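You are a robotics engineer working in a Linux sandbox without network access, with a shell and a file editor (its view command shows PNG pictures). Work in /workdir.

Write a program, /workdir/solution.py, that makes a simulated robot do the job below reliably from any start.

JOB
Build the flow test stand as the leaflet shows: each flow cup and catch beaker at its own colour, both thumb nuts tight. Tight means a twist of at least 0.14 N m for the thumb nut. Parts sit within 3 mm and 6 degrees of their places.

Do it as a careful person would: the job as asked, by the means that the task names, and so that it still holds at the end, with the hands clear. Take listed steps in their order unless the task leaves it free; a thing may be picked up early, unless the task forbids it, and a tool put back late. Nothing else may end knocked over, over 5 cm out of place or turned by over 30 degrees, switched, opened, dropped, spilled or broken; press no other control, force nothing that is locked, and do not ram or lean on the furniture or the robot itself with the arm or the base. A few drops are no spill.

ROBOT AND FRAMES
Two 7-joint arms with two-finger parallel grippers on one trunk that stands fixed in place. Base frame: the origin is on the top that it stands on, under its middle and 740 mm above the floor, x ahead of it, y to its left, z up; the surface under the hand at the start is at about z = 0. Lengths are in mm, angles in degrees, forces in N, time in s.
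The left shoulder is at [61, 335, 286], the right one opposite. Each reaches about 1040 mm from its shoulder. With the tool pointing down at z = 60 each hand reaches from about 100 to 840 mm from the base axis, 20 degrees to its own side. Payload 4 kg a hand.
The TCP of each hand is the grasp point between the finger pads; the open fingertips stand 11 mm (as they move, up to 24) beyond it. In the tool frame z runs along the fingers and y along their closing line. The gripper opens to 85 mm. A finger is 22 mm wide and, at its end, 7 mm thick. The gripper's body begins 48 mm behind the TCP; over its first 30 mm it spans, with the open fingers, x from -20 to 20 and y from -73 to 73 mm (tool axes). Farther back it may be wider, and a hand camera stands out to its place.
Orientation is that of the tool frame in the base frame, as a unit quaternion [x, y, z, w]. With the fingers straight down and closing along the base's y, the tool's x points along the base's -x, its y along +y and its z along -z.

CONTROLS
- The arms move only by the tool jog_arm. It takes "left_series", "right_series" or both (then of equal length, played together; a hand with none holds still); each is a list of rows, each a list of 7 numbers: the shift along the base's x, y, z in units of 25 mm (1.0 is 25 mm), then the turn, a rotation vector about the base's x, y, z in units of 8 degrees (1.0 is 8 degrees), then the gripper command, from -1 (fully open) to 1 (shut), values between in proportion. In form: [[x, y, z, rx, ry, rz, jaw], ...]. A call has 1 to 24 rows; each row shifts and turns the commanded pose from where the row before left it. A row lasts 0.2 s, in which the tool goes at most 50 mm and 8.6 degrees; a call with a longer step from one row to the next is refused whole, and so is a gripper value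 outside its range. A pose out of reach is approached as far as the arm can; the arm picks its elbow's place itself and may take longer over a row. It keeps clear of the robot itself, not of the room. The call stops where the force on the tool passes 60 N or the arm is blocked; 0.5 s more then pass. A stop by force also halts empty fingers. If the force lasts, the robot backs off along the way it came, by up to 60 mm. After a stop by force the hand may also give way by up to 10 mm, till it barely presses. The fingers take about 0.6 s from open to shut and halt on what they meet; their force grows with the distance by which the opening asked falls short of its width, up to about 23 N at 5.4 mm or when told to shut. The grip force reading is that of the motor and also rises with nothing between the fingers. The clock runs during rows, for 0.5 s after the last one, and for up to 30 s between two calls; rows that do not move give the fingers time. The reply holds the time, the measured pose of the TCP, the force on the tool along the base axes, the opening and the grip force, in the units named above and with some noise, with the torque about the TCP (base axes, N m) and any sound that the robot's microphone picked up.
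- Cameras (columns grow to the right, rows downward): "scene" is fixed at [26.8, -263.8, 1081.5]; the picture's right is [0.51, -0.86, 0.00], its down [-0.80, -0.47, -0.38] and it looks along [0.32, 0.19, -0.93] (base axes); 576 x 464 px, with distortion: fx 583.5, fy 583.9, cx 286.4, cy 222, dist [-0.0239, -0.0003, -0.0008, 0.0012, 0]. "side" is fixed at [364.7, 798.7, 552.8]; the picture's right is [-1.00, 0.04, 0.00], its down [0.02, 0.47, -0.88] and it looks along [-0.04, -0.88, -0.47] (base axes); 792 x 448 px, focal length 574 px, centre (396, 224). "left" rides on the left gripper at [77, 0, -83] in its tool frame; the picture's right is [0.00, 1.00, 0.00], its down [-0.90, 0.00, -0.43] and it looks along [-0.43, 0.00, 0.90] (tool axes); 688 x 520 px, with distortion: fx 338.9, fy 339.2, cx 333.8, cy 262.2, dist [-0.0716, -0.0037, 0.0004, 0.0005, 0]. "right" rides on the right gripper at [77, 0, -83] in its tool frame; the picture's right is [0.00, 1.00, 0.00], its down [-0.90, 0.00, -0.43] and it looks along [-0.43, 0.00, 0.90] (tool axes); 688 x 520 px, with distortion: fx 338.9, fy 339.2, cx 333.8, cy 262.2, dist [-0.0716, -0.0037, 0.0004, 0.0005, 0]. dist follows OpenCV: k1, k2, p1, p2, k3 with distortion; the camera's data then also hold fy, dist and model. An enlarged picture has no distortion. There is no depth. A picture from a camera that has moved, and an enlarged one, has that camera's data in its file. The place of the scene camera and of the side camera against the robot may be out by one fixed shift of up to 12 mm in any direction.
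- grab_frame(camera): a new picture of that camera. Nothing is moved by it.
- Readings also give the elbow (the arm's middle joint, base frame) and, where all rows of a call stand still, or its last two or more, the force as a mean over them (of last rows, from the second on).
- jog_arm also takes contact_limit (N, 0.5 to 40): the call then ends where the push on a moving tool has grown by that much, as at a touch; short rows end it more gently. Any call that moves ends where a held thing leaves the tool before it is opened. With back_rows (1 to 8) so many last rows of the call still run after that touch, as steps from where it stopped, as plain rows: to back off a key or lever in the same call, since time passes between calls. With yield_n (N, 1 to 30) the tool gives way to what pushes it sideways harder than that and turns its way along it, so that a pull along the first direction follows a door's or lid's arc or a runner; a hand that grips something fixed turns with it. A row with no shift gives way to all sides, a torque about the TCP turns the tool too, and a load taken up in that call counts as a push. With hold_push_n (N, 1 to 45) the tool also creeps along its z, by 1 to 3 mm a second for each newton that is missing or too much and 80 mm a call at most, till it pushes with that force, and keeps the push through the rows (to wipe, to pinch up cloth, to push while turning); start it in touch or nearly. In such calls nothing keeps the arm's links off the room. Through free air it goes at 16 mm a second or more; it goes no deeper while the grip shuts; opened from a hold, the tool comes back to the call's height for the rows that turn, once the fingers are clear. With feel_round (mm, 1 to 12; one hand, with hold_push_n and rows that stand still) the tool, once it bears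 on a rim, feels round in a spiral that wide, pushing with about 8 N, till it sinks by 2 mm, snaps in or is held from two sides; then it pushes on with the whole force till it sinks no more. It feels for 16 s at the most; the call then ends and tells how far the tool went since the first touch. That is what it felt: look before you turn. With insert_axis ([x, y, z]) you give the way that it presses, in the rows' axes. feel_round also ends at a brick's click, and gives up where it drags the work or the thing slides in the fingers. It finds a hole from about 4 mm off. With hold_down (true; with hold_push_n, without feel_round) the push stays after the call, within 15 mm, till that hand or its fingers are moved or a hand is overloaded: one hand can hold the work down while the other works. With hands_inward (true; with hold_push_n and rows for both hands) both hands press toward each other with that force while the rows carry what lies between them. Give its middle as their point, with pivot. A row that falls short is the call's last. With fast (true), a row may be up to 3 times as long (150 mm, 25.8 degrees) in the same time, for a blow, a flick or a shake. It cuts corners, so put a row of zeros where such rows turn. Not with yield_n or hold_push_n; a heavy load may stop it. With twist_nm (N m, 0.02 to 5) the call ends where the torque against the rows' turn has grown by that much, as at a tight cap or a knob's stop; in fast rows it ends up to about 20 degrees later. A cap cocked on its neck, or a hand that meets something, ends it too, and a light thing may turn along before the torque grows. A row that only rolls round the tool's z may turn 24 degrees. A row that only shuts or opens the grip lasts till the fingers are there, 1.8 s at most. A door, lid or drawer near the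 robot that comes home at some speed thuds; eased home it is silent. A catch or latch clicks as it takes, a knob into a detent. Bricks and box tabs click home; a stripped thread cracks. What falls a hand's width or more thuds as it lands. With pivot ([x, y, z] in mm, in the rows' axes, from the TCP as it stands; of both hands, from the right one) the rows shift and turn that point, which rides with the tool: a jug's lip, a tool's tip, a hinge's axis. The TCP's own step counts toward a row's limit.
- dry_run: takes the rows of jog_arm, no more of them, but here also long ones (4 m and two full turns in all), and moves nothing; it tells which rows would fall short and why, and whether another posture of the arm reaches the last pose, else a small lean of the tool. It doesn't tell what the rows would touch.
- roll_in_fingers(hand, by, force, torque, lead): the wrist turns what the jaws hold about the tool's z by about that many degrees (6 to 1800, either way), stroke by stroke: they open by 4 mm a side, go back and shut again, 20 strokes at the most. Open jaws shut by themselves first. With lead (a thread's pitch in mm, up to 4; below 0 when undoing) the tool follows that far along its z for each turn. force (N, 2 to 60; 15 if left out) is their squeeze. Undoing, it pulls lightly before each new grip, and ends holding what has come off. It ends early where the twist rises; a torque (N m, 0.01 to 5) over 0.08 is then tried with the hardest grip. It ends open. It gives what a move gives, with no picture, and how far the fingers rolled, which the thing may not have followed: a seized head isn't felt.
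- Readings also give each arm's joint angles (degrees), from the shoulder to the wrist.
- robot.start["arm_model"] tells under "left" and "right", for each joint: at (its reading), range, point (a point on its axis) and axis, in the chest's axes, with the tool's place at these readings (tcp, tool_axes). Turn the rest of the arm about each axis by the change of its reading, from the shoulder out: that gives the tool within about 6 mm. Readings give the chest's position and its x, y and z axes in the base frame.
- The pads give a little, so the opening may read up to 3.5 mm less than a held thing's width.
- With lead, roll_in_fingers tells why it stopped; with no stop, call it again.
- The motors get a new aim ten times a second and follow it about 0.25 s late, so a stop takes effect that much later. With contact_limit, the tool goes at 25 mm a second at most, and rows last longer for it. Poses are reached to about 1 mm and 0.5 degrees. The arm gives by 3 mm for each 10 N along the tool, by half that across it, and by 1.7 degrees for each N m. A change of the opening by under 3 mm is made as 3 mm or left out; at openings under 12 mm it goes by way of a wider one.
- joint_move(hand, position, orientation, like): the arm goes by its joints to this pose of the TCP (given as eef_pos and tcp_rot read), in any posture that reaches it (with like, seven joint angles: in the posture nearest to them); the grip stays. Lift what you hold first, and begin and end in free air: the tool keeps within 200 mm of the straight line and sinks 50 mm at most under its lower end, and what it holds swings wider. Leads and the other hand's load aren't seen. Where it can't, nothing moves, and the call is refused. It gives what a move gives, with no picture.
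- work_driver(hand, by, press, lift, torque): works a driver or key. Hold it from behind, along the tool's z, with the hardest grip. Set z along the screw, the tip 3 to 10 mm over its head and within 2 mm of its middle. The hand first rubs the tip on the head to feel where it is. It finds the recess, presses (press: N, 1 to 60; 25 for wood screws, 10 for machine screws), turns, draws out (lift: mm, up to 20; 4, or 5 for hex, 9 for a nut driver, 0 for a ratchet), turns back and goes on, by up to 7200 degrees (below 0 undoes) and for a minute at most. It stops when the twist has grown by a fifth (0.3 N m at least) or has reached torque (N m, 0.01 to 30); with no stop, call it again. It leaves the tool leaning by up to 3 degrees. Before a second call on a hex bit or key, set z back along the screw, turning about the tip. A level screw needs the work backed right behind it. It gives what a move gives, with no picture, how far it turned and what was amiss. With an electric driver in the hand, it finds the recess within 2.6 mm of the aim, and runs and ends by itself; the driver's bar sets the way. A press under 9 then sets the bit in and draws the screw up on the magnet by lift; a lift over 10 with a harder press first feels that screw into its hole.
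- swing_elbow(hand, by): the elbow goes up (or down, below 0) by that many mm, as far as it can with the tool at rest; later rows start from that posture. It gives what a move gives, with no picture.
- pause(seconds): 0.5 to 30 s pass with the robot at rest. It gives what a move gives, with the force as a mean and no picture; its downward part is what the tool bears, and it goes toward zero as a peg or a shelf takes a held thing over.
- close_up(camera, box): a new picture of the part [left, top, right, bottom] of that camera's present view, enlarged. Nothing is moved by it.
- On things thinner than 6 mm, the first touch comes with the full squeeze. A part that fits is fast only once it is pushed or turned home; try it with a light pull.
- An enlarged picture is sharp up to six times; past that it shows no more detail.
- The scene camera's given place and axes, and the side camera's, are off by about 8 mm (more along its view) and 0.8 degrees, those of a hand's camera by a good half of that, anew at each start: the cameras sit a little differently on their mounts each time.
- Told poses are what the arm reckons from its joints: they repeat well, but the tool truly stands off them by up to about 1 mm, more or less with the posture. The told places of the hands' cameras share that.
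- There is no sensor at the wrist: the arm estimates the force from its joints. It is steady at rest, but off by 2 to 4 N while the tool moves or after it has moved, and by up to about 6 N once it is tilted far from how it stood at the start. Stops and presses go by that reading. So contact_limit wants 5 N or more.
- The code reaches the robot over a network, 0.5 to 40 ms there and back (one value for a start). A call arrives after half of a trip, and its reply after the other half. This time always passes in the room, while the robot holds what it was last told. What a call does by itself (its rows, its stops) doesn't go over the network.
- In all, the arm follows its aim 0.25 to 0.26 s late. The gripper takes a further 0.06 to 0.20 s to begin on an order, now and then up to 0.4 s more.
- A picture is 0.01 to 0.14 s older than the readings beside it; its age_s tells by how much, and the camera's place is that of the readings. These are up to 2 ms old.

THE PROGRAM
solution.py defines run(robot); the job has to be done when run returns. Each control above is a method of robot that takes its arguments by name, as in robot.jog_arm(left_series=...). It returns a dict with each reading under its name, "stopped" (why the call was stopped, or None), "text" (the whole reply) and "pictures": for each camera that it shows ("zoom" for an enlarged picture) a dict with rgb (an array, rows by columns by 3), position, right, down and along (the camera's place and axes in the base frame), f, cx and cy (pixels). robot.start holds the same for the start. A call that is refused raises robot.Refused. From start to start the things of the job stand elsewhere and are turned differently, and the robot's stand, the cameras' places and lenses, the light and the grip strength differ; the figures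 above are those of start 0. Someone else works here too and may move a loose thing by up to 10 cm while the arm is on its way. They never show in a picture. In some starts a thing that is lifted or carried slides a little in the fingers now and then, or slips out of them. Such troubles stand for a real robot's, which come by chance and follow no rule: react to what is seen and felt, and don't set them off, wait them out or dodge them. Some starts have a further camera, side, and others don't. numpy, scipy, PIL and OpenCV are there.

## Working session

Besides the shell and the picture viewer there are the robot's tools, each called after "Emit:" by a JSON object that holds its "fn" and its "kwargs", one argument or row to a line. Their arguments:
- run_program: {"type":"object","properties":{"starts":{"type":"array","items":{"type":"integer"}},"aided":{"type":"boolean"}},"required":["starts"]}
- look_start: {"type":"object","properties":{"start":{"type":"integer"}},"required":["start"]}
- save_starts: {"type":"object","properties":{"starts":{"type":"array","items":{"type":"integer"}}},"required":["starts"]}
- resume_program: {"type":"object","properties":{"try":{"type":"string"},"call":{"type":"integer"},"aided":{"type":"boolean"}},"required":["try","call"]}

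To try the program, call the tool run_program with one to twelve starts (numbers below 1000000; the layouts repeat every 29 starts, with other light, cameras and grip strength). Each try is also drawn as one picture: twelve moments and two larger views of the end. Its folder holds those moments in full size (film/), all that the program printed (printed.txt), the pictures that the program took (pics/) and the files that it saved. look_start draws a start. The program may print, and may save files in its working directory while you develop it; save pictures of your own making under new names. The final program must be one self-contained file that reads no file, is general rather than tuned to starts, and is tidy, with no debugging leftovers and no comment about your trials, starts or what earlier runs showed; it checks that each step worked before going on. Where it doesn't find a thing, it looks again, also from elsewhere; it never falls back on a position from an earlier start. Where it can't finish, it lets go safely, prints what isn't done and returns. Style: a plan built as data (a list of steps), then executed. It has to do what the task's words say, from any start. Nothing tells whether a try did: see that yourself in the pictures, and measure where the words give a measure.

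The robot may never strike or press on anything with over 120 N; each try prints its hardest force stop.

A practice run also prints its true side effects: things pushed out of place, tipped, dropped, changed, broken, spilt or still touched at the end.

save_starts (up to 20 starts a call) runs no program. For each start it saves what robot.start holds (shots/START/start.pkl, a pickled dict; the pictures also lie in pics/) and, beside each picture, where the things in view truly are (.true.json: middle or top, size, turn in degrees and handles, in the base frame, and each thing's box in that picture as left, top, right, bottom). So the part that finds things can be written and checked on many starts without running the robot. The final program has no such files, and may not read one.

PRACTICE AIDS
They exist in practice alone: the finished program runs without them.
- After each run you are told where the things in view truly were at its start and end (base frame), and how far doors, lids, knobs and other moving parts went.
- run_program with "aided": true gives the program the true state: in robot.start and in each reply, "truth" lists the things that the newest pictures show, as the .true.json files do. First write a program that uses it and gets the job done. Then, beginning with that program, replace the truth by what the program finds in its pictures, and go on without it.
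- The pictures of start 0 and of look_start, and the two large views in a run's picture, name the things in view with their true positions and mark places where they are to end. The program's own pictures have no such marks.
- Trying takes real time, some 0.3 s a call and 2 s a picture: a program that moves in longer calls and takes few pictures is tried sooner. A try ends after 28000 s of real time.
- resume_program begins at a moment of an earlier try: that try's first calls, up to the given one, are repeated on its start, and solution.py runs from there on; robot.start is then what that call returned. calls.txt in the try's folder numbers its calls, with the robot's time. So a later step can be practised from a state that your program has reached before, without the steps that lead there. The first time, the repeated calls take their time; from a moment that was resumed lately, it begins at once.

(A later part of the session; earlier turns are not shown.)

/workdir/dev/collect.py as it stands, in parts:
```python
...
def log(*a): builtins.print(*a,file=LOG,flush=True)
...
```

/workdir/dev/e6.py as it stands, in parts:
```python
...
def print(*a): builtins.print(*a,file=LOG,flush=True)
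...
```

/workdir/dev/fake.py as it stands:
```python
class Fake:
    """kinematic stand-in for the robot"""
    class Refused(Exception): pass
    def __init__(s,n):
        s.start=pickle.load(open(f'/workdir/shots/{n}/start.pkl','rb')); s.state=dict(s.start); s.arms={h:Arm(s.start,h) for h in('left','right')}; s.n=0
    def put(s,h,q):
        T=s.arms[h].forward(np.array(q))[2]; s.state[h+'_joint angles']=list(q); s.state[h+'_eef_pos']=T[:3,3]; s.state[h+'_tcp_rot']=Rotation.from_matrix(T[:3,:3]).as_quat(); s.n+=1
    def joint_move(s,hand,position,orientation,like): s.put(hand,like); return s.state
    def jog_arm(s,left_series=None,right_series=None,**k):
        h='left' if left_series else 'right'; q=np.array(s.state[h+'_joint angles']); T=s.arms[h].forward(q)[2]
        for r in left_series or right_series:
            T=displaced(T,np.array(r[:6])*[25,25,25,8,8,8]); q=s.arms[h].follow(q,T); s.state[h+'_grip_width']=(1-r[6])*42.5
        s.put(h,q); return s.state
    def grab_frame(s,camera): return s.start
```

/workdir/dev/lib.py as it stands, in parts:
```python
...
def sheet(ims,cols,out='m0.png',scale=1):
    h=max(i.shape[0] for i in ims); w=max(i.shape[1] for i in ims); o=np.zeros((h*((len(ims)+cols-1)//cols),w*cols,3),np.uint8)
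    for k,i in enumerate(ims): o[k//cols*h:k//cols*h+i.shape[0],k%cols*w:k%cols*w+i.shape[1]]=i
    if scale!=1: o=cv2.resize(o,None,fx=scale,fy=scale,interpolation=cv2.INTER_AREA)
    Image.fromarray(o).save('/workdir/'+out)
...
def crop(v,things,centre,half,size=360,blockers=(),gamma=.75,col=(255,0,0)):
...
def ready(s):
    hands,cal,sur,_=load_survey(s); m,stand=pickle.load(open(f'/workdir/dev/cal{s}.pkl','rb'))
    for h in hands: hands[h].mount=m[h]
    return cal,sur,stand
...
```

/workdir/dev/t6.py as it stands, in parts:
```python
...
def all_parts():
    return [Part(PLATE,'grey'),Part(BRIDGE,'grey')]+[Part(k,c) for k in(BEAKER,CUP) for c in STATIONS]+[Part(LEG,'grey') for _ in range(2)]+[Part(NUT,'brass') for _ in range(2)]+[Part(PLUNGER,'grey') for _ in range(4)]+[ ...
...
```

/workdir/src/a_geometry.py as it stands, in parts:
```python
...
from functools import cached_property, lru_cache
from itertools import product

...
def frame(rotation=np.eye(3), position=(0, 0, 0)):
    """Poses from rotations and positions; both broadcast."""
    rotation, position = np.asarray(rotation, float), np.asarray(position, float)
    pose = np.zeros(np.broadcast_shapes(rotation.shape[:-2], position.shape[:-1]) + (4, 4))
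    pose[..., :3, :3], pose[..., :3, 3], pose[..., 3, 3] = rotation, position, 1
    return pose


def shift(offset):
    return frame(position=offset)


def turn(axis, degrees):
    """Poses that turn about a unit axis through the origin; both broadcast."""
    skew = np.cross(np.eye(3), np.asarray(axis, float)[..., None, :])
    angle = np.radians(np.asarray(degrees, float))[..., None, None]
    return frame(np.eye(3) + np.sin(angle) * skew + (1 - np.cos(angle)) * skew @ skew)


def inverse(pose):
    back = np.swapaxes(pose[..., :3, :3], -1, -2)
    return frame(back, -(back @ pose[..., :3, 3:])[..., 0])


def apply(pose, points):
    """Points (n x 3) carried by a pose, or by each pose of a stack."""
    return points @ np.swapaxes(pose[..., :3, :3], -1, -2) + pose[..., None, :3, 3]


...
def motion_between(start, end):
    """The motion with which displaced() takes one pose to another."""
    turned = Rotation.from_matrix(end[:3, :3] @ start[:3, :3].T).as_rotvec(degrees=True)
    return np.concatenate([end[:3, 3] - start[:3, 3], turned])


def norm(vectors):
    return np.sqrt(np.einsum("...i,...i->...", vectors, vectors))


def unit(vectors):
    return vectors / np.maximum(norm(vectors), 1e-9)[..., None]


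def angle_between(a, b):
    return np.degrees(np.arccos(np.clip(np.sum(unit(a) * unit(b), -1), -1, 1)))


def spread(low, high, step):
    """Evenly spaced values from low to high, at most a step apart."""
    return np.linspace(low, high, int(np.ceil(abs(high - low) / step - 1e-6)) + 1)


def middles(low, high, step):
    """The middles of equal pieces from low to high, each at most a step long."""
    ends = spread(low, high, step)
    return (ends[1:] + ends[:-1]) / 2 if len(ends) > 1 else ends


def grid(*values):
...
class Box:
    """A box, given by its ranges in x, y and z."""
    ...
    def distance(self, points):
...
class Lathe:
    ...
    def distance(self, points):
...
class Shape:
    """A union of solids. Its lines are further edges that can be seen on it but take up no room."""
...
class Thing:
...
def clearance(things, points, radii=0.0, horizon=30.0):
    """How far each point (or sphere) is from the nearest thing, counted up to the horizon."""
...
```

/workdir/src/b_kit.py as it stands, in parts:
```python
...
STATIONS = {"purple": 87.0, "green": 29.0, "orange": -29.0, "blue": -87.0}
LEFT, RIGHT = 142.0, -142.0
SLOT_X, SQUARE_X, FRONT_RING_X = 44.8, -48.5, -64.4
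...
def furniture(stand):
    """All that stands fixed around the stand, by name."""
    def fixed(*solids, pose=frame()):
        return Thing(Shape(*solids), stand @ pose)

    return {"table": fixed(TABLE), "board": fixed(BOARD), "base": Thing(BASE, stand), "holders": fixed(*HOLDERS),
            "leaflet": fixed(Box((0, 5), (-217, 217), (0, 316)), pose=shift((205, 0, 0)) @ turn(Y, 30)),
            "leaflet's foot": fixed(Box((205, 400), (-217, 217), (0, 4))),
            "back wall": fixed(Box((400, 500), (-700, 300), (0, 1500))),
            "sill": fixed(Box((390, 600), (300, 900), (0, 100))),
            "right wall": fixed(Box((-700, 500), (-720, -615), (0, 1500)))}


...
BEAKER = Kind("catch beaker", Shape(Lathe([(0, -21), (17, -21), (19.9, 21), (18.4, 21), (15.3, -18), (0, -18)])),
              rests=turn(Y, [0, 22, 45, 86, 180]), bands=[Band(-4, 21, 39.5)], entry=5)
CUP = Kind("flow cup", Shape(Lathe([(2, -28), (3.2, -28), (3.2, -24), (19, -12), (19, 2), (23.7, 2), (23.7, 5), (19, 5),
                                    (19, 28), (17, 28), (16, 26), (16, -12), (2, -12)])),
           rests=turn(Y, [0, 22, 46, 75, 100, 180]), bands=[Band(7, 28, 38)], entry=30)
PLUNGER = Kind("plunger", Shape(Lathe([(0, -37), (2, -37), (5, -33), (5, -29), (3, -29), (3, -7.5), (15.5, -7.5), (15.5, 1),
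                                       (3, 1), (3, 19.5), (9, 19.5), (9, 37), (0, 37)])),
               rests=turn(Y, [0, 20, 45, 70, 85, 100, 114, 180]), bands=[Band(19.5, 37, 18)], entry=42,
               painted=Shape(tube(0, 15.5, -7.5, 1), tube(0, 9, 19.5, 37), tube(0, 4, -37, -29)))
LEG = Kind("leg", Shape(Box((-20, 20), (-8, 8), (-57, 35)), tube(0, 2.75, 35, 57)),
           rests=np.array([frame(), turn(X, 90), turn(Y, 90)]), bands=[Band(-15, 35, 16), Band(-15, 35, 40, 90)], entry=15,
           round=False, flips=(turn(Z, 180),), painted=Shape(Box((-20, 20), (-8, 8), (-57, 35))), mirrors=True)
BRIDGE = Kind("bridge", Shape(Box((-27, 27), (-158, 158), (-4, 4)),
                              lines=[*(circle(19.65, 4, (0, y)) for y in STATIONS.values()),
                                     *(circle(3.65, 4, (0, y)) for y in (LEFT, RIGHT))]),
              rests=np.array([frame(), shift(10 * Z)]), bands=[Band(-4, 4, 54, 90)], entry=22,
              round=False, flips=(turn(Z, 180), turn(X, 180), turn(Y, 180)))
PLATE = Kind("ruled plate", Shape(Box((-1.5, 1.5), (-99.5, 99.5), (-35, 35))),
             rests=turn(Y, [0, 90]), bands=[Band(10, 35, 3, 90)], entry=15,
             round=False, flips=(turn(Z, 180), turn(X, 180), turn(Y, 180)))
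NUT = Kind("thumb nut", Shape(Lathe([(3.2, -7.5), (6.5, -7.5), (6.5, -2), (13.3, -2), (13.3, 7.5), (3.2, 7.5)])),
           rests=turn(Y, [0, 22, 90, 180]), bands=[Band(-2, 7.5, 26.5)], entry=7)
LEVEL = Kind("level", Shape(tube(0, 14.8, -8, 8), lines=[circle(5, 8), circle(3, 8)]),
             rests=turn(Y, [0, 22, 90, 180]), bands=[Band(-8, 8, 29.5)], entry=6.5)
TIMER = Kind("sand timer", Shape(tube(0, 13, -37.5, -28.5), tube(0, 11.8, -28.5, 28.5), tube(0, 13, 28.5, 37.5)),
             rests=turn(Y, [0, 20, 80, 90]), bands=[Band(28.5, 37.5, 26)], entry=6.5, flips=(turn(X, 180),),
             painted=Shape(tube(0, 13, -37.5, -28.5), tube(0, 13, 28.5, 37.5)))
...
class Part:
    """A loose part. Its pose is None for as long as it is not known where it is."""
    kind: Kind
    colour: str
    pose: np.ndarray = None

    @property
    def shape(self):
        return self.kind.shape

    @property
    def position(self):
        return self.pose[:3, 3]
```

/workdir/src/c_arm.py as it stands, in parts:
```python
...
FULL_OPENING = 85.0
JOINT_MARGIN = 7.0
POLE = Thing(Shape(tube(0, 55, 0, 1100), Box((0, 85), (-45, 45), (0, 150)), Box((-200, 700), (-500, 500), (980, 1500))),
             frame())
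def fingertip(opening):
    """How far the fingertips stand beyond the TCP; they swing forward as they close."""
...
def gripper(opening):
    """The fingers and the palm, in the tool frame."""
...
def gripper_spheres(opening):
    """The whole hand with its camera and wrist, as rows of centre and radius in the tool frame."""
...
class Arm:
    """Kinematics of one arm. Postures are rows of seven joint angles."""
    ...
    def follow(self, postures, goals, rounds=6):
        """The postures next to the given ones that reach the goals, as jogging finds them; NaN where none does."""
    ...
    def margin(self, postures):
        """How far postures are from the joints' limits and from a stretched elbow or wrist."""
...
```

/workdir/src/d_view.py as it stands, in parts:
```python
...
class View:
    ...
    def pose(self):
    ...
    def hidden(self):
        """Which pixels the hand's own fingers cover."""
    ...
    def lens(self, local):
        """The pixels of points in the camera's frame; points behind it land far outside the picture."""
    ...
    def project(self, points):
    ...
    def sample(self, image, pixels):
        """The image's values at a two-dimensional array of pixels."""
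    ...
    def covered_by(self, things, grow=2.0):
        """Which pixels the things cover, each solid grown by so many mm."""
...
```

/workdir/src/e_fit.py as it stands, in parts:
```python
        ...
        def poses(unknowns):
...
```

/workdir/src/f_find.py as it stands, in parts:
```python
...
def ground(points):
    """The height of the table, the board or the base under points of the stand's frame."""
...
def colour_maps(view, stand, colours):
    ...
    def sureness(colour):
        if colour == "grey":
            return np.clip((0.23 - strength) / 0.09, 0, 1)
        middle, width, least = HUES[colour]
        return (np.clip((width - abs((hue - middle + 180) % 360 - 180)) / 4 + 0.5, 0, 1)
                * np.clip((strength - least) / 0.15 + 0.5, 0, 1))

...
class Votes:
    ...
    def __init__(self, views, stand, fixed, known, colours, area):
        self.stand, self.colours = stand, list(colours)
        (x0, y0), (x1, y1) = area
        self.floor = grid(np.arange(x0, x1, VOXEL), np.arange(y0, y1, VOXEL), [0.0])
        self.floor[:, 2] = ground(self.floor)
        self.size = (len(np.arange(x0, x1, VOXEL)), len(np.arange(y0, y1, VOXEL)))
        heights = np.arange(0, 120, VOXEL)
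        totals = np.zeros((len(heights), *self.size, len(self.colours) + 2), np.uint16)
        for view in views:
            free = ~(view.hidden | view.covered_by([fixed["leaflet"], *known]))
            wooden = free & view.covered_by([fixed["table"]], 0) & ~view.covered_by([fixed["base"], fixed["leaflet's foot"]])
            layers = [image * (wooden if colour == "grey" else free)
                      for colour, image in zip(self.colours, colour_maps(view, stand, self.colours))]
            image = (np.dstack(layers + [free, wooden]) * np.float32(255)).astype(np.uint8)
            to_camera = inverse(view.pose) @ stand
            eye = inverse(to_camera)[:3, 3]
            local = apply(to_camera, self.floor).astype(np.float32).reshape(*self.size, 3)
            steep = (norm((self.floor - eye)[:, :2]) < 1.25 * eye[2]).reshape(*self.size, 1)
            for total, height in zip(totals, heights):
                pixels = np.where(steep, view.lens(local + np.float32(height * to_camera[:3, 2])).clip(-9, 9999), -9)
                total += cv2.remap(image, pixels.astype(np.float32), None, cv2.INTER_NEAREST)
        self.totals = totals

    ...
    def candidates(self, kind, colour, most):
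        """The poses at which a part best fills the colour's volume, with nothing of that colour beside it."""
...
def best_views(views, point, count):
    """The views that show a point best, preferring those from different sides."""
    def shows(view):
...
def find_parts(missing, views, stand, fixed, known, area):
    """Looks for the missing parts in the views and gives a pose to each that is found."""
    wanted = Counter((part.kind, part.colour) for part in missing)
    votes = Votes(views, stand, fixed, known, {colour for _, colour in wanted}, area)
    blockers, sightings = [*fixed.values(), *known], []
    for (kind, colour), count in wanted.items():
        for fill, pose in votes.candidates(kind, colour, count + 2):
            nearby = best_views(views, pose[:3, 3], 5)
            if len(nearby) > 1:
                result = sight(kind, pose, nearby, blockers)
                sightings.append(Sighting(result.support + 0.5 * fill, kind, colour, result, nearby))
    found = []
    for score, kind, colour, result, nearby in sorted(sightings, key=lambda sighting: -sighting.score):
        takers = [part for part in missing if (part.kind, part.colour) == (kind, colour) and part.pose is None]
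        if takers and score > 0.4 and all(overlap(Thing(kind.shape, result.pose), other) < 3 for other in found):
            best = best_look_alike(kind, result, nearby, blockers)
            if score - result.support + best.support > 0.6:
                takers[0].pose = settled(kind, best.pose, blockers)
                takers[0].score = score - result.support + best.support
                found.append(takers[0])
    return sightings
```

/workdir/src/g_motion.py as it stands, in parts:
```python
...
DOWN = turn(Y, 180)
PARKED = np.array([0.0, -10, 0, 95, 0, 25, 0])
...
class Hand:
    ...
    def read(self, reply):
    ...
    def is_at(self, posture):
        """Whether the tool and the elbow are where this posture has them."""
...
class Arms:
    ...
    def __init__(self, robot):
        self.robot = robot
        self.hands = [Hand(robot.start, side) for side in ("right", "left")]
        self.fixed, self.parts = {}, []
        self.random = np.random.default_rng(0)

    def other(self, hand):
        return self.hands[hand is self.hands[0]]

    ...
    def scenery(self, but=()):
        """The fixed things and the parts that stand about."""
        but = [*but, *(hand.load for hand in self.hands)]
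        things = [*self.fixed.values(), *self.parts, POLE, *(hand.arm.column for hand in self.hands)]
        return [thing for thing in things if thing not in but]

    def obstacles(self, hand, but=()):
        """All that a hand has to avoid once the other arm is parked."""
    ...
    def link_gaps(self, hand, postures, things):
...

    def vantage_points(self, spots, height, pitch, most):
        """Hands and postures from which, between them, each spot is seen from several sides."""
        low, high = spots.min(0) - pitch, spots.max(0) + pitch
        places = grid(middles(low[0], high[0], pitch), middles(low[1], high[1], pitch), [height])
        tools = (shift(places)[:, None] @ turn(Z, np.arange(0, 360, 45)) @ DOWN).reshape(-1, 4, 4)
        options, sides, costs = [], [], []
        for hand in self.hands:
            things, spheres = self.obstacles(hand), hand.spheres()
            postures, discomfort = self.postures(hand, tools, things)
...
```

```bash
cd /workdir && sed -i 's|return np.clip((0.23 - strength) / 0.09, 0, 1)|return np.clip((0.27 - strength) / 0.1, 0, 1)|' src/f_find.py && cat > dev/t18.py <<'EOF'
exec(open('dev/t6.py').read().split("if __name__")[0])
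for s in (9,19):
    cal,sur,stand=ready(s); F=furniture(stand); P=all_parts(); V=cal+sur
    P[1].pose=pickle.load(open(f'dev/det{s}.pkl','rb'))[1]
    S=find_parts(P[:1],V,stand,F,P[1:2],((-340,-590),(340,590)))
    for x in S: print(s,round(x.score,2),round(x.fit.support,2),x.fit.edges,apply(inverse(stand),x.fit.pose[None,:3,3]),x.fit.pose[:3,1],x.fit.pose[2,2].round(2))
EOF
python3 dev/t18.py
```

```text
9 0.35 0.09 617 [[335.2  462.02  35.05]] [0.01 1.   0.03] 1.0
9 0.36 0.11 518 [[335.96 441.94  34.56]] [-0.  1.  0.] 1.0
9 0.26 0.11 507 [[-239.73  401.85   35.67]] [-0.75 -0.66 -0.01] 1.0
19 0.91 0.69 1200 [[  24.26 -390.71   44.62]] [-1.  0.  0.] 1.0
19 0.41 0.23 400 [[326.17 479.45  33.17]] [-0.01  1.   -0.01] 0.99
19 0.2 0.09 759 [[-254.89  338.38   34.06]] [-0.2   0.98  0.02] 1.0
19 0.24 0.08 596 [[-286.52  310.07    1.38]] [-0.35 -0.94 -0.  ] 0.05
```

```bash
cd /workdir && cat > dev/t19.py <<'EOF'
exec(open('dev/lib.py').read())
ims=[]
for s in (9,19,2):
    cal,sur,stand=ready(s); F=furniture(stand); d0=pickle.load(open(f'shots/{s%29}/start.pkl','rb')); cols=[Arm(d0,h).column for h in('left','right')]+[Thing(Shape(*POLE.shape.solids[:2]),frame())]
    for c in ([61,335,20],[61,-335,20],[30,0,20],apply(stand,np.array([[380,450,40.]]))[0]):
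        vs=best_views(cal+sur,np.array(c,float),1)
        ims.append(crop(vs[0],cols+[F['sill'],F['table'],F['back wall']],np.array(c,float),150,380) if vs else np.zeros((9,9,3),np.uint8))
sheet(ims,4)
EOF
python3 dev/t19.py
```

```text
(no output)
```

View /workdir/m0.png

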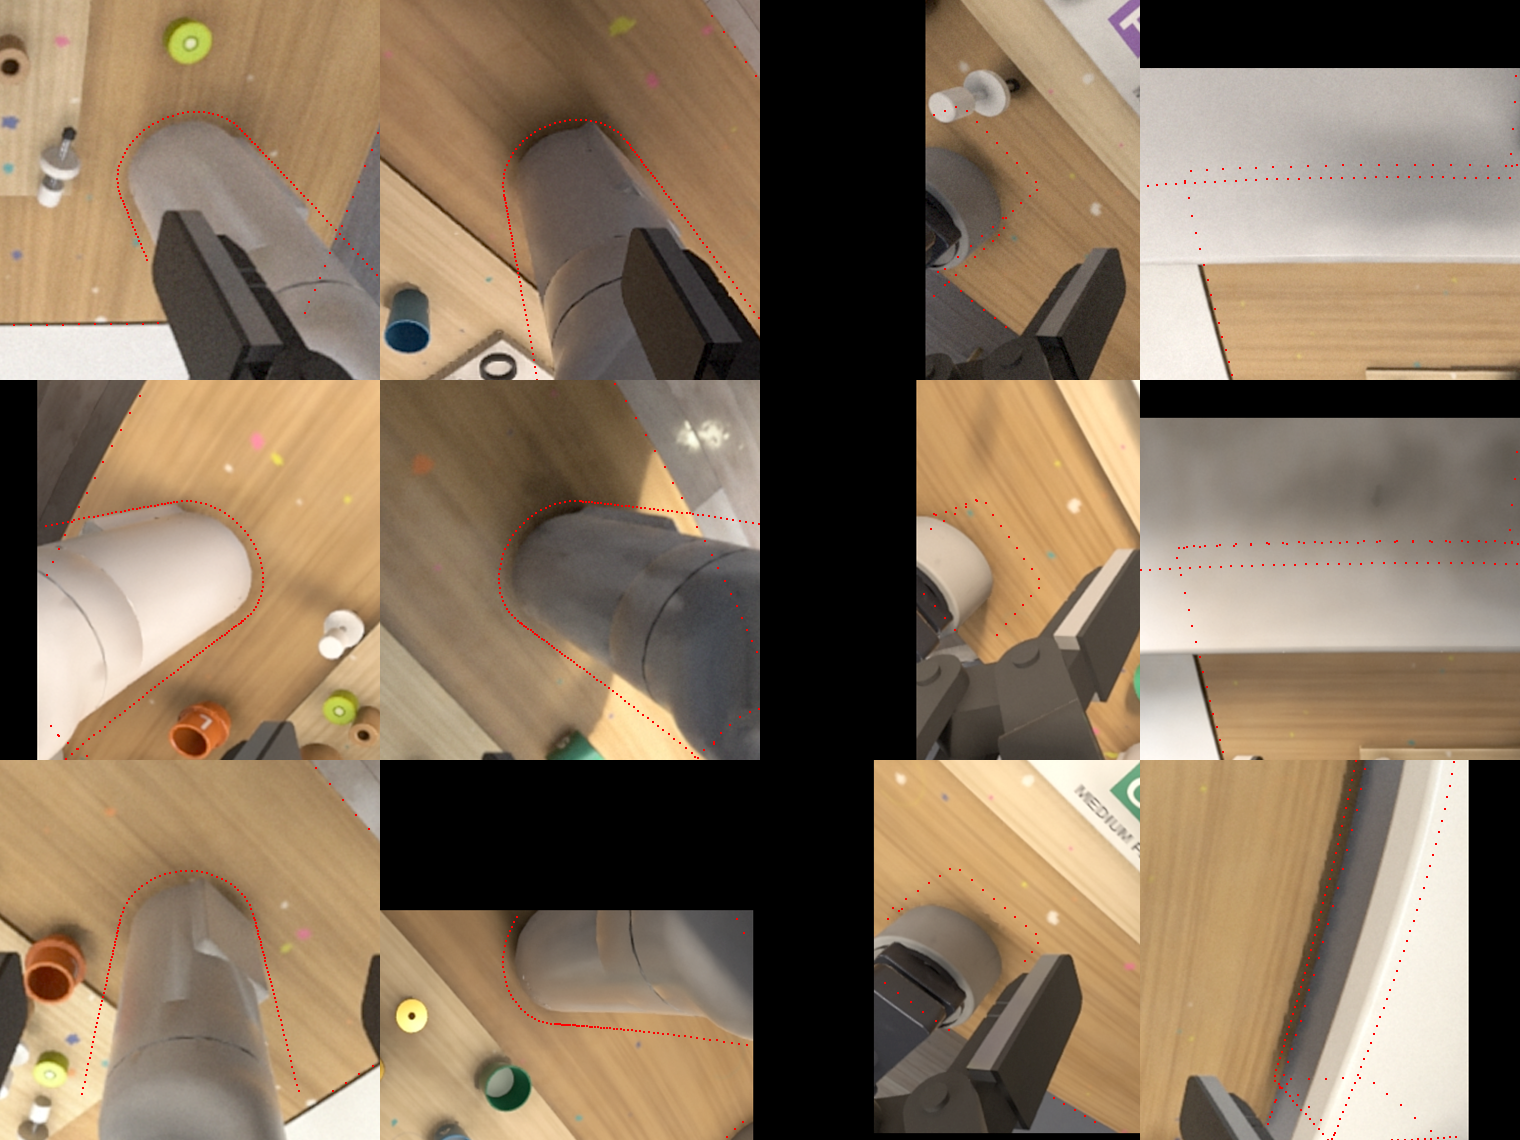

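```bash
cd /workdir && cat > dev/t20.py <<'EOF'
exec(open('dev/lib.py').read())
R=[ready(s) for s in (9,19,2,0,16,11)]
xs=np.arange(300,420,2.); zs=np.arange(40,200,2.); S=np.zeros((len(xs),len(zs))); N=S.copy()
for cal,sur,stand in R:
    for v in cal+sur:
        g=np.log(cv2.GaussianBlur(v.rgb,(0,0),1).astype(np.float32).mean(-1)+10); m=np.hypot(cv2.Sobel(g,-1,1,0),cv2.Sobel(g,-1,0,1)); m=m/(m+.5)
        for y in range(340,600,20):
            u=v.project(apply(stand,grid(xs,[y],zs))).reshape(len(xs),len(zs),2); ok=v.shows(u,5)&(v.sample(v.hidden.astype(np.uint8),u)==0)
            S+=v.sample(m,u)*ok; N+=ok
S/=N+20
for _ in range(4):
    i,j=np.unravel_index(S.argmax(),S.shape); print(xs[i],zs[j],S[i,j].round(2)); S[max(i-4,0):i+5,max(j-4,0):j+5]=0
EOF
python3 dev/t20.py
```

```text
338.0 120.0 0.46
346.0 110.0 0.42
342.0 136.0 0.39
320.0 68.0 0.32
```

```bash
cd /workdir && python3 - <<'EOF'
s=open('src/b_kit.py').read()
s=s.replace('"sill": fixed(Box((390, 600), (300, 900), (0, 100))),','"sill": fixed(Box((400, 600), (300, 900), (0, 140)), Box((335, 400), (250, 900), (85, 140))),')
open('src/b_kit.py','w').write(s)
s=open('src/f_find.py').read()
s=s.replace('view.covered_by([fixed["leaflet"], *known])','view.covered_by([fixed["leaflet"], fixed["sill"], *known])')
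s=s.replace("votes.candidates(kind, colour, count + 2)","votes.candidates(kind, colour, count + 3)")
open('src/f_find.py','w').write(s)
s=open('src/g_motion.py').read()
a=s.index('    def vantage_points')
s=s[:a]+'''    def sides_seen(self, cameras, spots):
        """For each camera pose and spot, from which of six sides the camera sees it: five around it, or above."""
        blank = self.hands[0].blank
        pixels = blank.lens(apply(inverse(cameras), spots))
        free = (~blank.covered_by([blank.fingers], 5)).astype(np.uint8)
        sight = cameras[:, None, :3, 3] - spots
        steep = angle_between(sight, Z)
        seen = blank.shows(pixels, 30) & (blank.sample(free, pixels) > 0) & (steep < 50)
        rays = (spots + 0 * sight)[seen][:, None] + unit(sight[seen])[:, None] * np.arange(12, 260, 16)[:, None]
        tall = [thing for thing in self.scenery() if thing.shape.bounds.high.max() > 150 and thing is not self.haze]
        seen[seen] = clearance(tall, rays, 0, 8.0).min(1) > 7
        sector = np.where(steep < 12, 5, np.arctan2(sight[..., 1], sight[..., 0]) * 2.5 / np.pi % 5).astype(int)
        return seen[..., None] & (sector[..., None] == np.arange(6))

    def vantage_points(self, spots, height, pitch, most, earlier=()):
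        """Hands and postures from which, together with earlier views, each spot is seen from several sides."""
        low, high = spots.min(0) - pitch, spots.max(0) + pitch
        places = grid(middles(low[0], high[0], pitch), middles(low[1], high[1], pitch), [height])
        tools = (shift(places)[:, None] @ turn(Z, np.arange(0, 360, 45)) @ DOWN).reshape(-1, 4, 4)
        options, cameras, costs = [], [], []
        for hand in self.hands:
            things, spheres = self.obstacles(hand), hand.spheres()
            postures, discomfort = self.postures(hand, tools, things)
            usable = np.isfinite(discomfort)
            usable[usable] = clearance(things, apply(tools[usable], spheres[:, :3]), spheres[:, 3]).min(1) > 25
            options += [(hand, posture) for posture in postures[usable]]
            cameras += list(tools[usable] @ hand.told_camera)
            costs += list(discomfort[usable] + norm(tools[usable, :3, 3] - hand.arm.shoulder) / 300 + 2 * hand.is_at(PARKED))
        if not options:
            return []
        sides = self.sides_seen(np.array(cameras + [view.pose for view in earlier]), spots)
        chosen, sides, covered = [], sides[:len(options)], sides[len(options):].any(0)
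        for _ in range(most):
            worth = np.array([1, 1, 0.7, 0.15, 0.03, 0.01, 0])[covered.sum(1)]
            gains = (sides & ~covered).any(2) @ worth / (1 + 0.05 * np.array(costs))
            if gains.max() > 0:
                chosen.append(options[gains.argmax()])
                covered |= sides[gains.argmax()]
        return sorted(chosen, key=lambda option: (option[0].is_at(PARKED), option[0].side, option[1][6]))
'''
s=s.replace('''        self.fixed, self.parts = {}, []
''','''        self.fixed, self.parts = {}, []
        self.haze = None
''')
s=s.replace('''        """The fixed things and the parts that stand about."""
        but = [*but, *(hand.load for hand in self.hands)]
        things = [*self.fixed.values(), *self.parts, POLE, *(hand.arm.column for hand in self.hands)]
        return [thing for thing in things if thing not in but]
''','''        """The fixed things, the parts that stand about, and the haze in which parts not yet found may stand."""
        but = [*but, *(hand.load for hand in self.hands), None]
        things = [*self.fixed.values(), *self.parts, self.haze, POLE, *(hand.arm.column for hand in self.hands)]
        return [thing for thing in things if thing not in but and thing.pose is not None]
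''')
open('src/g_motion.py','w').write(s)
EOF
cat > src/h_plan.py <<'EOF'


# ---------------------------------------------------------------------------------------------
# Choosing a grip that suits both the place where a part lies and the place where it is to go
# ---------------------------------------------------------------------------------------------

Grip = namedtuple("Grip", "tool width standoff cost")
Station = namedtuple("Station", "cost tool opening way posture")
Carry = namedtuple("Carry", "cost hand grip pick place")

LEAST_GAP, GOOD_GAP = 1.5, 7.0
HEADROOM, SLACK = 45.0, 7.0


@lru_cache(None)
def grips(kind):
    """For each band and lean of the fingers, the best few ways to hold a part: tool poses in its frame."""
    skin, found = kind.shape.skin(3), []
    for band, lean in product(kind.bands, range(-105, 106, 15)):
        tip, axis, options = fingertip(band.width), middles(band.low, band.high, 0.5), []
        for z, depth in product(spread(band.low, band.high, 4), (3, 6, 10, 15)):
            tool = shift(z * Z) @ turn(Z, band.spin) @ turn(Y, lean) @ DOWN @ shift((depth - tip) * Z)
            across, _, along = apply(inverse(tool), np.outer(axis, Z)).T
            padded = (abs(across) < 10) & (along < tip - 1) & (along > tip - 35)
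            local = apply(inverse(tool), skin)
            if padded.sum() >= 9 and gripper(round(band.width) + 6).distance(local, 5).min() > 2.2:
                firmness = min(padded.sum() / min(len(axis), 36), 1) + min(np.mean(tip - along[padded]), 8) / 8
                standoff = tip - local[abs(local[:, 0]) < 30, 2].min() + 35
                options.append(Grip(tool, band.width, standoff, 2 * (2 - firmness) + depth / 100 + (band.high - z) / 100))
        options.sort(key=lambda grip: grip.cost)
        for grip in options:
            if all(norm(motion_between(grip.tool, other.tool)) > 4.5 for other in found):
                found.append(grip)
    return found


def spins(kind):
    """The turns about its own axis that make no difference to a part."""
    return turn(Z, np.arange(0, 360, 15 if kind.round else 180))


def slant_cost(tools):
    slant = angle_between(tools[..., :3, 2], -Z)
    return np.where(slant < 92, slant / 60 + (slant / 55) ** 2, np.inf)


def along(way, step=12.0):
    """Offsets all along a way that starts at zero and leads through the given offsets."""
    corners = np.vstack([np.zeros(3), way])
    return np.vstack([a + np.outer(spread(0, 1, step / norm(b - a)), b - a) for a, b in zip(corners, corners[1:])])


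def ways_out(part, things):
    """Ways along which the part comes free: straight up if it can, else aside first."""
    up = (part.kind.entry + HEADROOM + 10) * Z
    sideways = turn(Z, np.arange(0, 360, 30))[:, :3, 0]
    ways = [[up]] + [[reach * side + rise * Z, reach * side + up]
                     for reach, rise in ((12, 20), (35, 25), (35, 3), (80, 3)) for side in sideways]
    skin = apply(part.pose, part.shape.skin(6))
    least = min(clearance(things, skin).min(), 0) - 1.5

    def is_free(way):
        offsets = along(way, 6)
        gaps = clearance(things, skin + offsets[:, None]).min(1)
        return (gaps > np.minimum(least + np.maximum(offsets[:, 2] - 35, 0) / 4, 8)).all()

    return list(islice(filter(is_free, np.array(way) for way in ways), 1 if is_free(np.array(ways[0])) else 4))


class Planner(Arms):
    """Works out how to take a part from where it is to a seat."""

    def tightness(self, tools, opening, way, things):
        """What it costs that the gripper comes close to things along a way; infinite where it has no room."""
        spheres = gripper_spheres(round(opening))
        floors = [self.fixed["table"], self.fixed["board"]]
        points = apply(tools, spheres[:, :3])
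        gaps = np.where(clearance(floors, points, spheres[:, 3], 5).min(1) > LEAST_GAP, GOOD_GAP, 0)
        others = [thing for thing in things if thing not in floors]
        for offsets in np.broadcast_to(way, (len(tools), *way.shape[-2:])).swapaxes(0, 1):
            free = gaps > LEAST_GAP
            room = clearance(others, points[free] + offsets[free, None], spheres[:, 3], GOOD_GAP)
            gaps[free] = np.minimum(gaps[free], room.min(1, initial=GOOD_GAP))
        return np.where(gaps > LEAST_GAP, 4 * (1 - gaps / GOOD_GAP) ** 2, np.inf)

    def best_station(self, hand, stations, entries, things):
        """The cheapest of the stations that the arm can work at, with its posture at the entry to it."""
        if not stations:
            return None
        tools = np.array([station.tool for station in stations])
        postures, discomfort = self.postures(hand, tools, things)
        costs = discomfort + [station.cost for station in stations]
        for index in np.argsort(costs)[:min(np.isfinite(costs).sum(), 6)]:
            station = stations[index]
            ends = hand.arm.follow(postures[index], shift([entries[index], *station.way]) @ station.tool, 8)
            if hand.arm.margin(ends).min() > JOINT_MARGIN and self.link_gaps(hand, ends, things).min() > 3:
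                return station._replace(cost=costs[index], posture=ends[0])
        return None

    def picks(self, part, grip, ways, things):
        """The tool poses with room to reach in, close on the part and draw it out; and the way in to each."""
        tools = part.pose @ spins(part.kind) @ grip.tool
        tools = tools[np.isfinite(slant_cost(tools))]
        shut = slant_cost(tools) + self.tightness(tools, grip.width, np.zeros((1, 3)), things)
        tools, shut = tools[np.isfinite(shut)], shut[np.isfinite(shut)]
        if not len(tools):
            return [], []
        entries = -grip.standoff * tools[:, :3, 2]
        openings = np.minimum(grip.width + np.array([22, 14, 8]), FULL_OPENING)
        reaching = [self.tightness(tools, opening, entries[:, None] * spread(0, 1, 0.2)[:, None], things) + narrow
                    for opening, narrow in zip(openings, (0, 0.4, 1.2))]
        drawing = [self.tightness(tools, grip.width, along(way, 25)[1:], things) for way in ways]
        costs = shut + np.min(reaching, 0) + np.min(drawing, 0)
        usable = np.flatnonzero(np.isfinite(costs))
        return [Station(costs[i], tools[i], openings[np.argmin(reaching, 0)[i]], ways[np.argmin(drawing, 0)[i]], None)
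                for i in usable], entries[usable]

    def places(self, kind, seats, tool, width, things):
        """The tool poses with room to lower the part into one of the seats and let go; and the way in to each."""
        tools = (seats[:, None] @ spins(kind) @ tool).reshape(-1, 4, 4)
        tools = tools[np.isfinite(slant_cost(tools))]
        if not len(tools):
            return [], []
        way = np.array([(kind.entry + HEADROOM) * Z])
        costs = slant_cost(tools) + self.tightness(tools, width + SLACK, along(way, 20), things)
        stations = [Station(cost, tool, width + SLACK, way, None) for cost, tool in zip(costs, tools) if np.isfinite(cost)]
        return stations, [way[0]] * len(stations)

    def plan_carry(self, part, seats, but=()):
        """The best way found to carry the part to one of the seats, or None."""
        things = self.scenery([part, *but])
        ways = ways_out(part, things)

        def least_cost(grip):
            ends = (poses[:, None] @ spins(part.kind) @ grip.tool for poses in (part.pose[None], seats))
            return grip.cost + sum(slant_cost(tools).min() for tools in ends)

        best = Carry(np.inf, None, None, None, None)
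        for bound, grip in sorted(((least_cost(grip), grip) for grip in grips(part.kind)), key=lambda pair: pair[0]):
            if bound + 2 >= best.cost or not ways:
                break
            picks = self.picks(part, grip, ways, things)
            places = picks[0] and self.places(part.kind, seats, grip.tool, grip.width, things)
            for hand in self.hands if places else ():
                around = self.obstacles(hand, [part, *but])
                pick = self.best_station(hand, *picks, around)
                place = pick and self.best_station(hand, *places, around)
                if place:
                    carry = Carry(grip.cost + pick.cost + place.cost + 0.3 * hand.is_at(PARKED), hand, grip, pick, place)
                    best = min(best, carry, key=lambda carry: carry.cost)
        return best if best.hand else None
EOF
sed -i 's/from itertools import product/from itertools import islice, product/' src/a_geometry.py
sed -i 's/return list(islice(filter(is_free, np.array(way) for way in ways), 1 if is_free(np.array(ways\[0\])) else 4))/return [np.array(way) for way in islice(filter(is_free, ways), 1 if is_free(ways[0]) else 4)]/' src/h_plan.py
cat > dev/t21.py <<'EOF'
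exec(open('dev/t6.py').read().split("if __name__")[0]); exec(open('dev/fake.py').read())
for k in (BEAKER,CUP,PLUNGER,LEG,BRIDGE,PLATE,NUT,LEVEL,TIMER):
    t0=time.time(); g=grips(k); b=min(g,key=lambda g:g.cost+float(slant_cost(g.tool))); 
    if len(sys.argv)<2: print(k.name,len(g),round(time.time()-t0,1),'tipz',apply(b.tool,np.array([[0,0,fingertip(b.width)]])),round(b.cost,2),b.standoff)
def seats():
    return ([(PLATE,'grey',(SLOT_X,0,58))]+[(BEAKER,c,(0,y,44)) for c,y in STATIONS.items()]+[(LEG,'grey',(0,y,80)) for y in(LEFT,RIGHT)]+[(BRIDGE,'grey',(0,0,119))]+[(NUT,'brass',(0,y,130.5)) for y in(LEFT,RIGHT)]
      +[(CUP,c,(0,y,121)) for c,y in STATIONS.items()]+[(PLUNGER,'grey',(0,y,145)) for y in STATIONS.values()]+[(TIMER,'red',(FRONT_RING_X,RIGHT,60.5)),(LEVEL,'lime',(FRONT_RING_X,LEFT,31))])
for s in map(int,sys.argv[1:]):
    cal,sur,stand=ready(s); P=all_parts()
    for p,T in zip(P,pickle.load(open(f'dev/det{s}.pkl','rb'))): p.pose=T
    A=Planner(Fake(s)); A.fixed=furniture(stand); A.parts=P; done=[]; line=[]; t0=time.time()
    for k,c,at in seats():
        seat=stand@shift(at); cs=[p for p in P if p.kind is k and p.colour==c and p not in done and p.pose is not None]
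        if not cs: line.append(k.name+' missing'); continue
        for p in cs:
            r=A.plan_carry(p,seat[None])
            if r: break
        if r: line.append(f"{k.name.split()[-1][:3]} {r.hand.side[0]}{r.cost:.1f} {angle_between(r.pick.tool[:3,2],-Z):.0f}/{angle_between(r.place.tool[:3,2],-Z):.0f}"+('*' if len(r.pick.way)>1 else ''))
        else: line.append(f'{k.name} NONE {p.position.round()} t{angle_between(p.pose[:3,2],Z):.0f}')
        p.pose=seat; done.append(p)
    print(s,f'{time.time()-t0:.0f}s',' | '.join(line),flush=True)
EOF
python3 dev/t21.py; (python3 dev/t6.py 0 1 2 3 4 & python3 dev/t6.py 9 11 16 18 19; wait)
```

```text
catch beaker 164 1.5 tipz [[0.   0.   0.71]] 0.2 55.28571428571429
flow cup 61 0.3 tipz [[0. 0. 8.]] 0.2 55.0
plunger 119 0.8 tipz [[ 0.   0.  18.5]] 0.18 53.5
leg 542 16.3 tipz [[ 0.    0.   16.15]] 0.19 75.84615384615384
bridge 35 0.1 tipz [[  0.   0. -10.]] 0.14 49.0
ruled plate 72 0.5 tipz [[ 0.    0.   14.71]] 0.2 55.285714285714285
thumb nut 80 0.4 tipz [[ 0.    0.   -5.67]] 0.13 48.16666666666667
level 111 0.7 tipz [[  0.   0. -10.]] 0.18 53.0
sand timer 78 0.4 tipz [[ 0.   0.  24.5]] 0.13 48.0
0 5+16s plu 0.98 e4/1!!!
9 6+17s cup 0.85 e5/0!!!
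11 4+14s san 1.05 z13 t89
1 5+16s bea 0.77 e1/0
16 4+16s cup 0.79 e12/46!!!
2 4+17s 
18 4+13s lev 1.24 z14 t31
3 4+14s 
19 4+15s 
4 4+14s MISSING grey leg
```

```bash
cd /workdir && python3 - <<'EOF'
s=open('src/h_plan.py').read()
s=s.replace('''        options.sort(key=lambda grip: grip.cost)
        for grip in options:
            if all(norm(motion_between(grip.tool, other.tool)) > 4.5 for other in found):
                found.append(grip)
''','''        chosen = []
        for grip in sorted(options, key=lambda grip: grip.cost):
            if all(norm((grip.tool - other.tool)[:3, 3]) > max(3.5, len(axis) / 8) for other in chosen):
                chosen.append(grip)
        found += chosen
''')
s=s.replace("product(spread(band.low, band.high, 4), (3, 6, 10, 15))","product(spread(band.low, band.high, max(3, len(axis) / 16)), (3, 6, 10, 15))")
open('src/h_plan.py','w').write(s)
EOF
python3 dev/t21.py; (python3 dev/t21.py 0 1 2 3 4 & python3 dev/t21.py 9 11 16 18 19; wait)
```

```text
catch beaker 108 0.2 tipz [[0.   0.   1.62]] 0.19 54.375
flow cup 57 0.1 tipz [[0. 0. 9.]] 0.19 54.0
plunger 121 0.1 tipz [[ 0.    0.   18.25]] 0.19 53.75
leg 121 0.3 tipz [[ 0.    0.   13.75]] 0.21 78.25
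bridge 46 0.1 tipz [[ 0.    0.   -8.67]] 0.13 47.66666666666667
ruled plate 45 0.2 tipz [[ 0.    0.   15.62]] 0.19 54.375
thumb nut 114 0.1 tipz [[ 0.    0.   -5.62]] 0.13 48.125
level 138 0.1 tipz [[ 0.    0.   -9.67]] 0.18 52.66666666666667
sand timer 94 0.1 tipz [[ 0.   0.  24.5]] 0.13 48.0
0 2s pla r0.4 0/0 | bea r0.7 0/0 | bea l1.4 0/0 | bea r1.7 0/0 | bea l0.5 0/0 | leg r0.6 0/0 | leg NONE [ 619. -394.    8.] t90 | bri l0.1 0/0 | nut l3.2 15/15 | nut l2.4 0/0 | cup r0.3 0/0 | cup l0.2 0/0 | cup r3.2 33/30 | cup l0.2 0/0 | plu r0.2 0/0 | plu r0.2 0/0 | plu l7.1 24/75 | plunger NONE [537. 223.  24.] t112 | tim l0.1 0/0 | level NONE [113. 215.   8.] t0
9 3s pla r0.9 0/0 | bea r1.0 0/0 | catch beaker NONE [ 125. -260.   19.] t87 | bea r2.0 0/0 | bea l0.2 0/0 | leg r0.2 0/0 | leg NONE [ 372. -604.    8.] t90 | bri l0.1 0/0 | nut l2.8 15/15 | nut l3.0 15/15 | cup r0.3 0/0 | cup l3.0 47/30 | cup r0.8 0/0 | cup r4.2 19/30 | plu r0.3 0/0 | plu l5.6 53/45 | plu l5.2 39/60 | plu l8.1 9/90 | tim l0.2 0/0 | level NONE [ 82. 214.   8.] t0
11 2s pla r0.8 0/0 | bea l0.6 0/0 | bea l1.5 0/0 | bea l1.4 0/0 | bea l0.2 0/0 | leg r0.2 0/0 | leg r0.2 0/0 | bri r0.1 0/0 | nut l2.0 0/0 | nut l1.7 0/0 | cup r0.2 0/0 | cup l0.2 0/0 | cup r1.1 15/15 | cup l0.5 0/0 | plu r0.2 0/0 | plu l6.8 39/60 | plu l5.9 39/60 | plunger NONE [528. 363.  25.] t99 | tim l3.8 44/45 | level NONE [216. 381.  17.] t0
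1 3s pla r1.1 0/0 | bea l0.4 0/0 | bea l1.8 0/0 | bea l1.9 0/0 | bea l0.2 0/0 | leg r0.2 0/0 | leg r1.0 0/0 | bri l0.1 0/0 | nut l2.3 0/0 | nut l2.0 0/0 | cup r4.9 1/75 | cup l0.6 0/0 | cup l2.5 40/30 | cup r0.4 0/0 | plu r2.0 30/30 | plu l0.9 0/0 | plu l6.2 39/60 | plu l8.1 41/60 | tim l1.4 15/15 | level NONE [ 53. 226.   8.] t0
16 3s pla r0.7 0/0 | bea l0.4 0/0 | bea l1.4 0/0 | bea l1.4 0/0 | bea l0.2 0/0 | leg NONE [ 621. -245.   20.] t90 | leg NONE [ 617. -340.    8.] t90 | bri r0.2 2/0 | nut l1.7 0/0 | nut l2.5 15/15 | cup r0.2 0/0 | cup l0.2 0/0 | cup r5.2 35/60 | cup r0.2 0/0 | plu l8.3 24/90 | plu r7.9 39/60 | plu l5.3 39/60 | plunger NONE [453. 337.  25.] t99 | tim l0.1 0/0 | level NONE [214. 293.  17.] t0
2 3s pla r2.1 0/0 | bea l0.4 0/0 | bea l2.4 0/0 | bea l1.9 0/0 | bea l0.2 0/0 | leg r0.8 0/0 | leg r1.0 0/0 | bri l0.1 0/0 | nut l2.5 15/15 | nut l2.5 15/15 | cup r0.4 0/0 | cup r2.9 19/30 | cup r1.1 15/15 | cup r0.4 0/0 | plu r0.3 6/0 | plu r0.6 0/0 | plu r5.9 8/90 | plunger NONE [457. 312.  25.] t98 | tim l0.1 0/0 | level NONE [240. 338.  17.] t0
18 3s pla r2.7 0/0 | bea l0.4 0/0 | bea l1.4 0/0 | bea l1.8 0/0 | bea l0.2 0/0 | leg l0.7 0/0 | leg r1.6 0/0 | bri r0.1 0/0 | nut r4.7 15/15 | nut l1.7 0/0 | cup r0.2 0/0 | cup r0.2 0/0 | cup r0.2 0/0 | cup r0.4 0/0 | plu r7.2 9/90 | plu l6.3 38/60 | plu l5.4 39/60 | plunger NONE [229. 255.  24.] t98 | tim l0.5 0/0 | level NONE [255. 407.  14.] t31
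3 3s pla r0.8 0/0 | bea l0.4 0/0 | bea l1.6 8/15 | bea l1.4 0/0 | bea l0.2 0/0 | leg r0.2 0/0 | leg NONE [ 549. -511.    8.] t90 | bri r0.1 0/0 | nut l1.7 0/0 | nut l1.7 0/0 | cup r0.2 0/0 | cup l0.2 0/0 | cup r1.1 15/15 | cup r0.2 0/0 | plu r6.3 24/75 | plu r11.2 9/90 | plunger NONE [537. 336.  25.] t98 | plunger NONE [324. 351.  25.] t99 | tim l0.1 0/0 | level NONE [280. 207.  17.] t0
19 2s pla r4.5 0/0 | bea l0.4 0/0 | bea l3.9 42/45 | bea r1.4 0/0 | bea l0.2 0/0 | leg r0.4 0/0 | leg r0.2 0/0 | bri r0.1 0/0 | nut l1.7 0/0 | nut l2.2 0/0 | cup r0.2 0/0 | cup l0.2 0/0 | cup r0.6 0/0 | cup r0.2 0/0 | plu r0.9 15/15 | plu l5.4 40/60 | plu r0.2 0/0 | plu l7.7 23/75 | tim l0.1 0/0 | level NONE [231. 321.  17.] t0
4 2s pla r0.4 0/0 | bea r0.7 0/0 | bea l1.4 0/0 | bea r1.7 0/0 | bea l0.6 0/0 | leg r0.2 0/0 | leg missing | bri r0.1 0/0 | nut l2.5 15/15 | nut l1.7 0/0 | cup r0.3 0/0 | cup l0.2 0/0 | cup r0.2 0/0 | cup l0.4 8/0 | plu l5.2 39/60 | plu l6.1 39/60 | plu r7.0 9/90 | plunger NONE [130. 327.  14.] t99 | tim l0.1 0/0 | level NONE [ 74. 135.   8.] t0
```

```bash
cd /workdir && python3 - <<'EOF'
s=open('src/h_plan.py').read()
a=s.index('@lru_cache(None)\ndef grips'); b=s.index('def spins')
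s=s[:a]+'''@lru_cache(None)
def grips(kind):
    """The ways to hold a part at its bands, for many leans and depths of the fingers: tool poses in its frame."""
    skin, found = kind.shape.skin(3), []
    for band, lean in product(kind.bands, range(-105, 106, 15)):
        tip, axis = fingertip(band.width), middles(band.low, band.high, 0.5)
        heights = spread(band.low, band.high, max(2.5, len(axis) / 8) if lean else 2)
        for z, depth in product(heights, (-3, -1, 1, 3, 5, 8, 12) if lean else (2,)):
            tool = shift(z * Z) @ turn(Z, band.spin) @ turn(Y, lean) @ DOWN @ shift((depth - tip) * Z)
            across, _, along = apply(inverse(tool), np.outer(axis, Z)).T
            padded = (abs(across) < 10) & (along < tip - 1) & (along > tip - 35)
            local = apply(inverse(tool), skin)
            if padded.sum() >= 10 and gripper(round(band.width) + 6).distance(local, 5).min() > 2.2:
                inset = np.minimum(tip - along, 11 - abs(across))[padded].max()
                firmness = min(padded.sum() / min(len(axis), 36), 1) + min(inset, 8) / 8
                standoff = tip - local[abs(local[:, 0]) < 30, 2].min() + 35
                found.append(Grip(tool, band.width, standoff, 2 * (2 - firmness) + (band.high - z) / 60))
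    return found


'''+s[b:]
a=s.index('        def least_cost'); b=s.index('        best = Carry(np.inf')
s=s[:a]+'''        def least_cost(grip):
            picks, places = (poses[:, None] @ spins(part.kind) @ grip.tool for poses in (part.pose[None], seats))
            corners = grid([-11, 11], [-grip.width / 2, grip.width / 2], [fingertip(grip.width)])
            clear = apply(picks, corners)[..., 2].min(-1) > lowest
            return grip.cost + slant_cost(picks[clear]).min(initial=np.inf) + slant_cost(places).min()

'''+s[b:]
s=s.replace('''        ways = ways_out(part, things)
''','''        ways = ways_out(part, things)
        lowest = ground(apply(inverse(self.stand), part.position[None]) + grid([-25, 25], [-25, 25], [0])).min()
''')
s=s.replace("clear = apply(picks, corners)[..., 2].min(-1) > lowest","clear = apply(picks, corners)[..., 2].min(-1) > lowest + LEAST_GAP")
s=s.replace("if bound + 2 >= best.cost or not ways:","if bound + 1.5 >= best.cost or not ways:")
open('src/h_plan.py','w').write(s)
s=open('src/g_motion.py').read()
s=s.replace('''    def other(self, hand):''','''    @property
    def stand(self):
        return self.fixed["base"].pose

    def other(self, hand):''')
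open('src/g_motion.py','w').write(s)
EOF
sed -i 's/(0,y,130.5)/(0,y,137.5)/' dev/t21.py; python3 dev/t21.py; (python3 dev/t21.py 0 1 2 3 4 & python3 dev/t21.py 9 11 16 18 19; wait) | sed -E 's/ \| [a-z]{3} [lr][0-3]\.[0-9] [0-9]+\/[0-9]+//g'
```

```text
catch beaker 370 0.1 tipz [[0.   0.   1.69]] 0.29 54.30769230769231
flow cup 172 0.1 tipz [[0.   0.   8.82]] 0.29 54.18181818181819
plunger 347 0.1 tipz [[ 0.   0.  17.5]] 0.29 54.5
leg 763 0.3 tipz [[ 0.  0. 15.]] 0.3 77.0
bridge 169 0.1 tipz [[ 0.  0. -6.]] 0.13 45.0
ruled plate 208 0.2 tipz [[ 0.    0.   15.69]] 0.29 54.30769230769231
thumb nut 312 0.1 tipz [[ 0.  0. -4.]] 0.16 46.5
level 346 0.1 tipz [[  0.   0. -10.]] 0.27 53.0
sand timer 301 0.1 tipz [[ 0.   0.  26.5]] 0.15 46.0
9 6s pla r1.0 0/0 | catch beaker NONE [ 125. -260.   19.] t87 | leg NONE [ 372. -604.    8.] t90 | plu l4.8 68/30 | plu l4.9 54/45 | plu r6.2 39/60 | level NONE [ 82. 214.   8.] t0
0 7s pla r0.5 0/0 | leg r7.1 0/90 | plu l6.7 24/75 | plunger NONE [537. 223.  24.] t112 | level NONE [113. 215.   8.] t0
11 5s pla r0.9 0/0 | plu l6.3 54/45 | plu l4.9 54/45 | plunger NONE [528. 363.  25.] t99 | level NONE [216. 381.  17.] t0
1 6s pla r1.2 0/0 | cup r4.7 1/75 | plu l5.8 41/60 | plu l5.7 55/45 | level NONE [ 53. 226.   8.] t0
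16 9s pla r0.8 0/0 | leg NONE [ 621. -245.   20.] t90 | leg r6.1 0/90 | cup r4.7 35/60 | plu l7.4 24/90 | plu r7.3 54/45 | plu l4.8 42/60 | plunger NONE [453. 337.  25.] t99 | level NONE [214. 293.  17.] t0
2 7s pla r1.6 0/0 | plu r7.8 28/75 | plu r5.4 8/90 | level NONE [240. 338.  17.] t0
3 8s pla r0.8 0/0 | leg NONE [ 549. -511.    8.] t90 | plu r5.2 24/75 | plu r8.0 28/75 | plunger NONE [537. 336.  25.] t98 | plunger NONE [324. 351.  25.] t99 | level NONE [280. 207.  17.] t0
18 9s pla r2.0 0/0 | plu r7.7 9/90 | plu l4.6 41/60 | plu l4.7 54/45 | plunger NONE [229. 255.  24.] t98 | level NONE [255. 407.  14.] t31
19 5s pla r3.3 0/0 | plu l5.5 40/60 | plu l6.9 23/75 | level NONE [231. 321.  17.] t0
4 5s pla r0.5 0/0 | leg missing | plu l4.8 69/30 | plu l5.5 39/60 | plu r7.4 24/75 | plu l6.9 54/45* | level NONE [ 74. 135.   8.] t0
```

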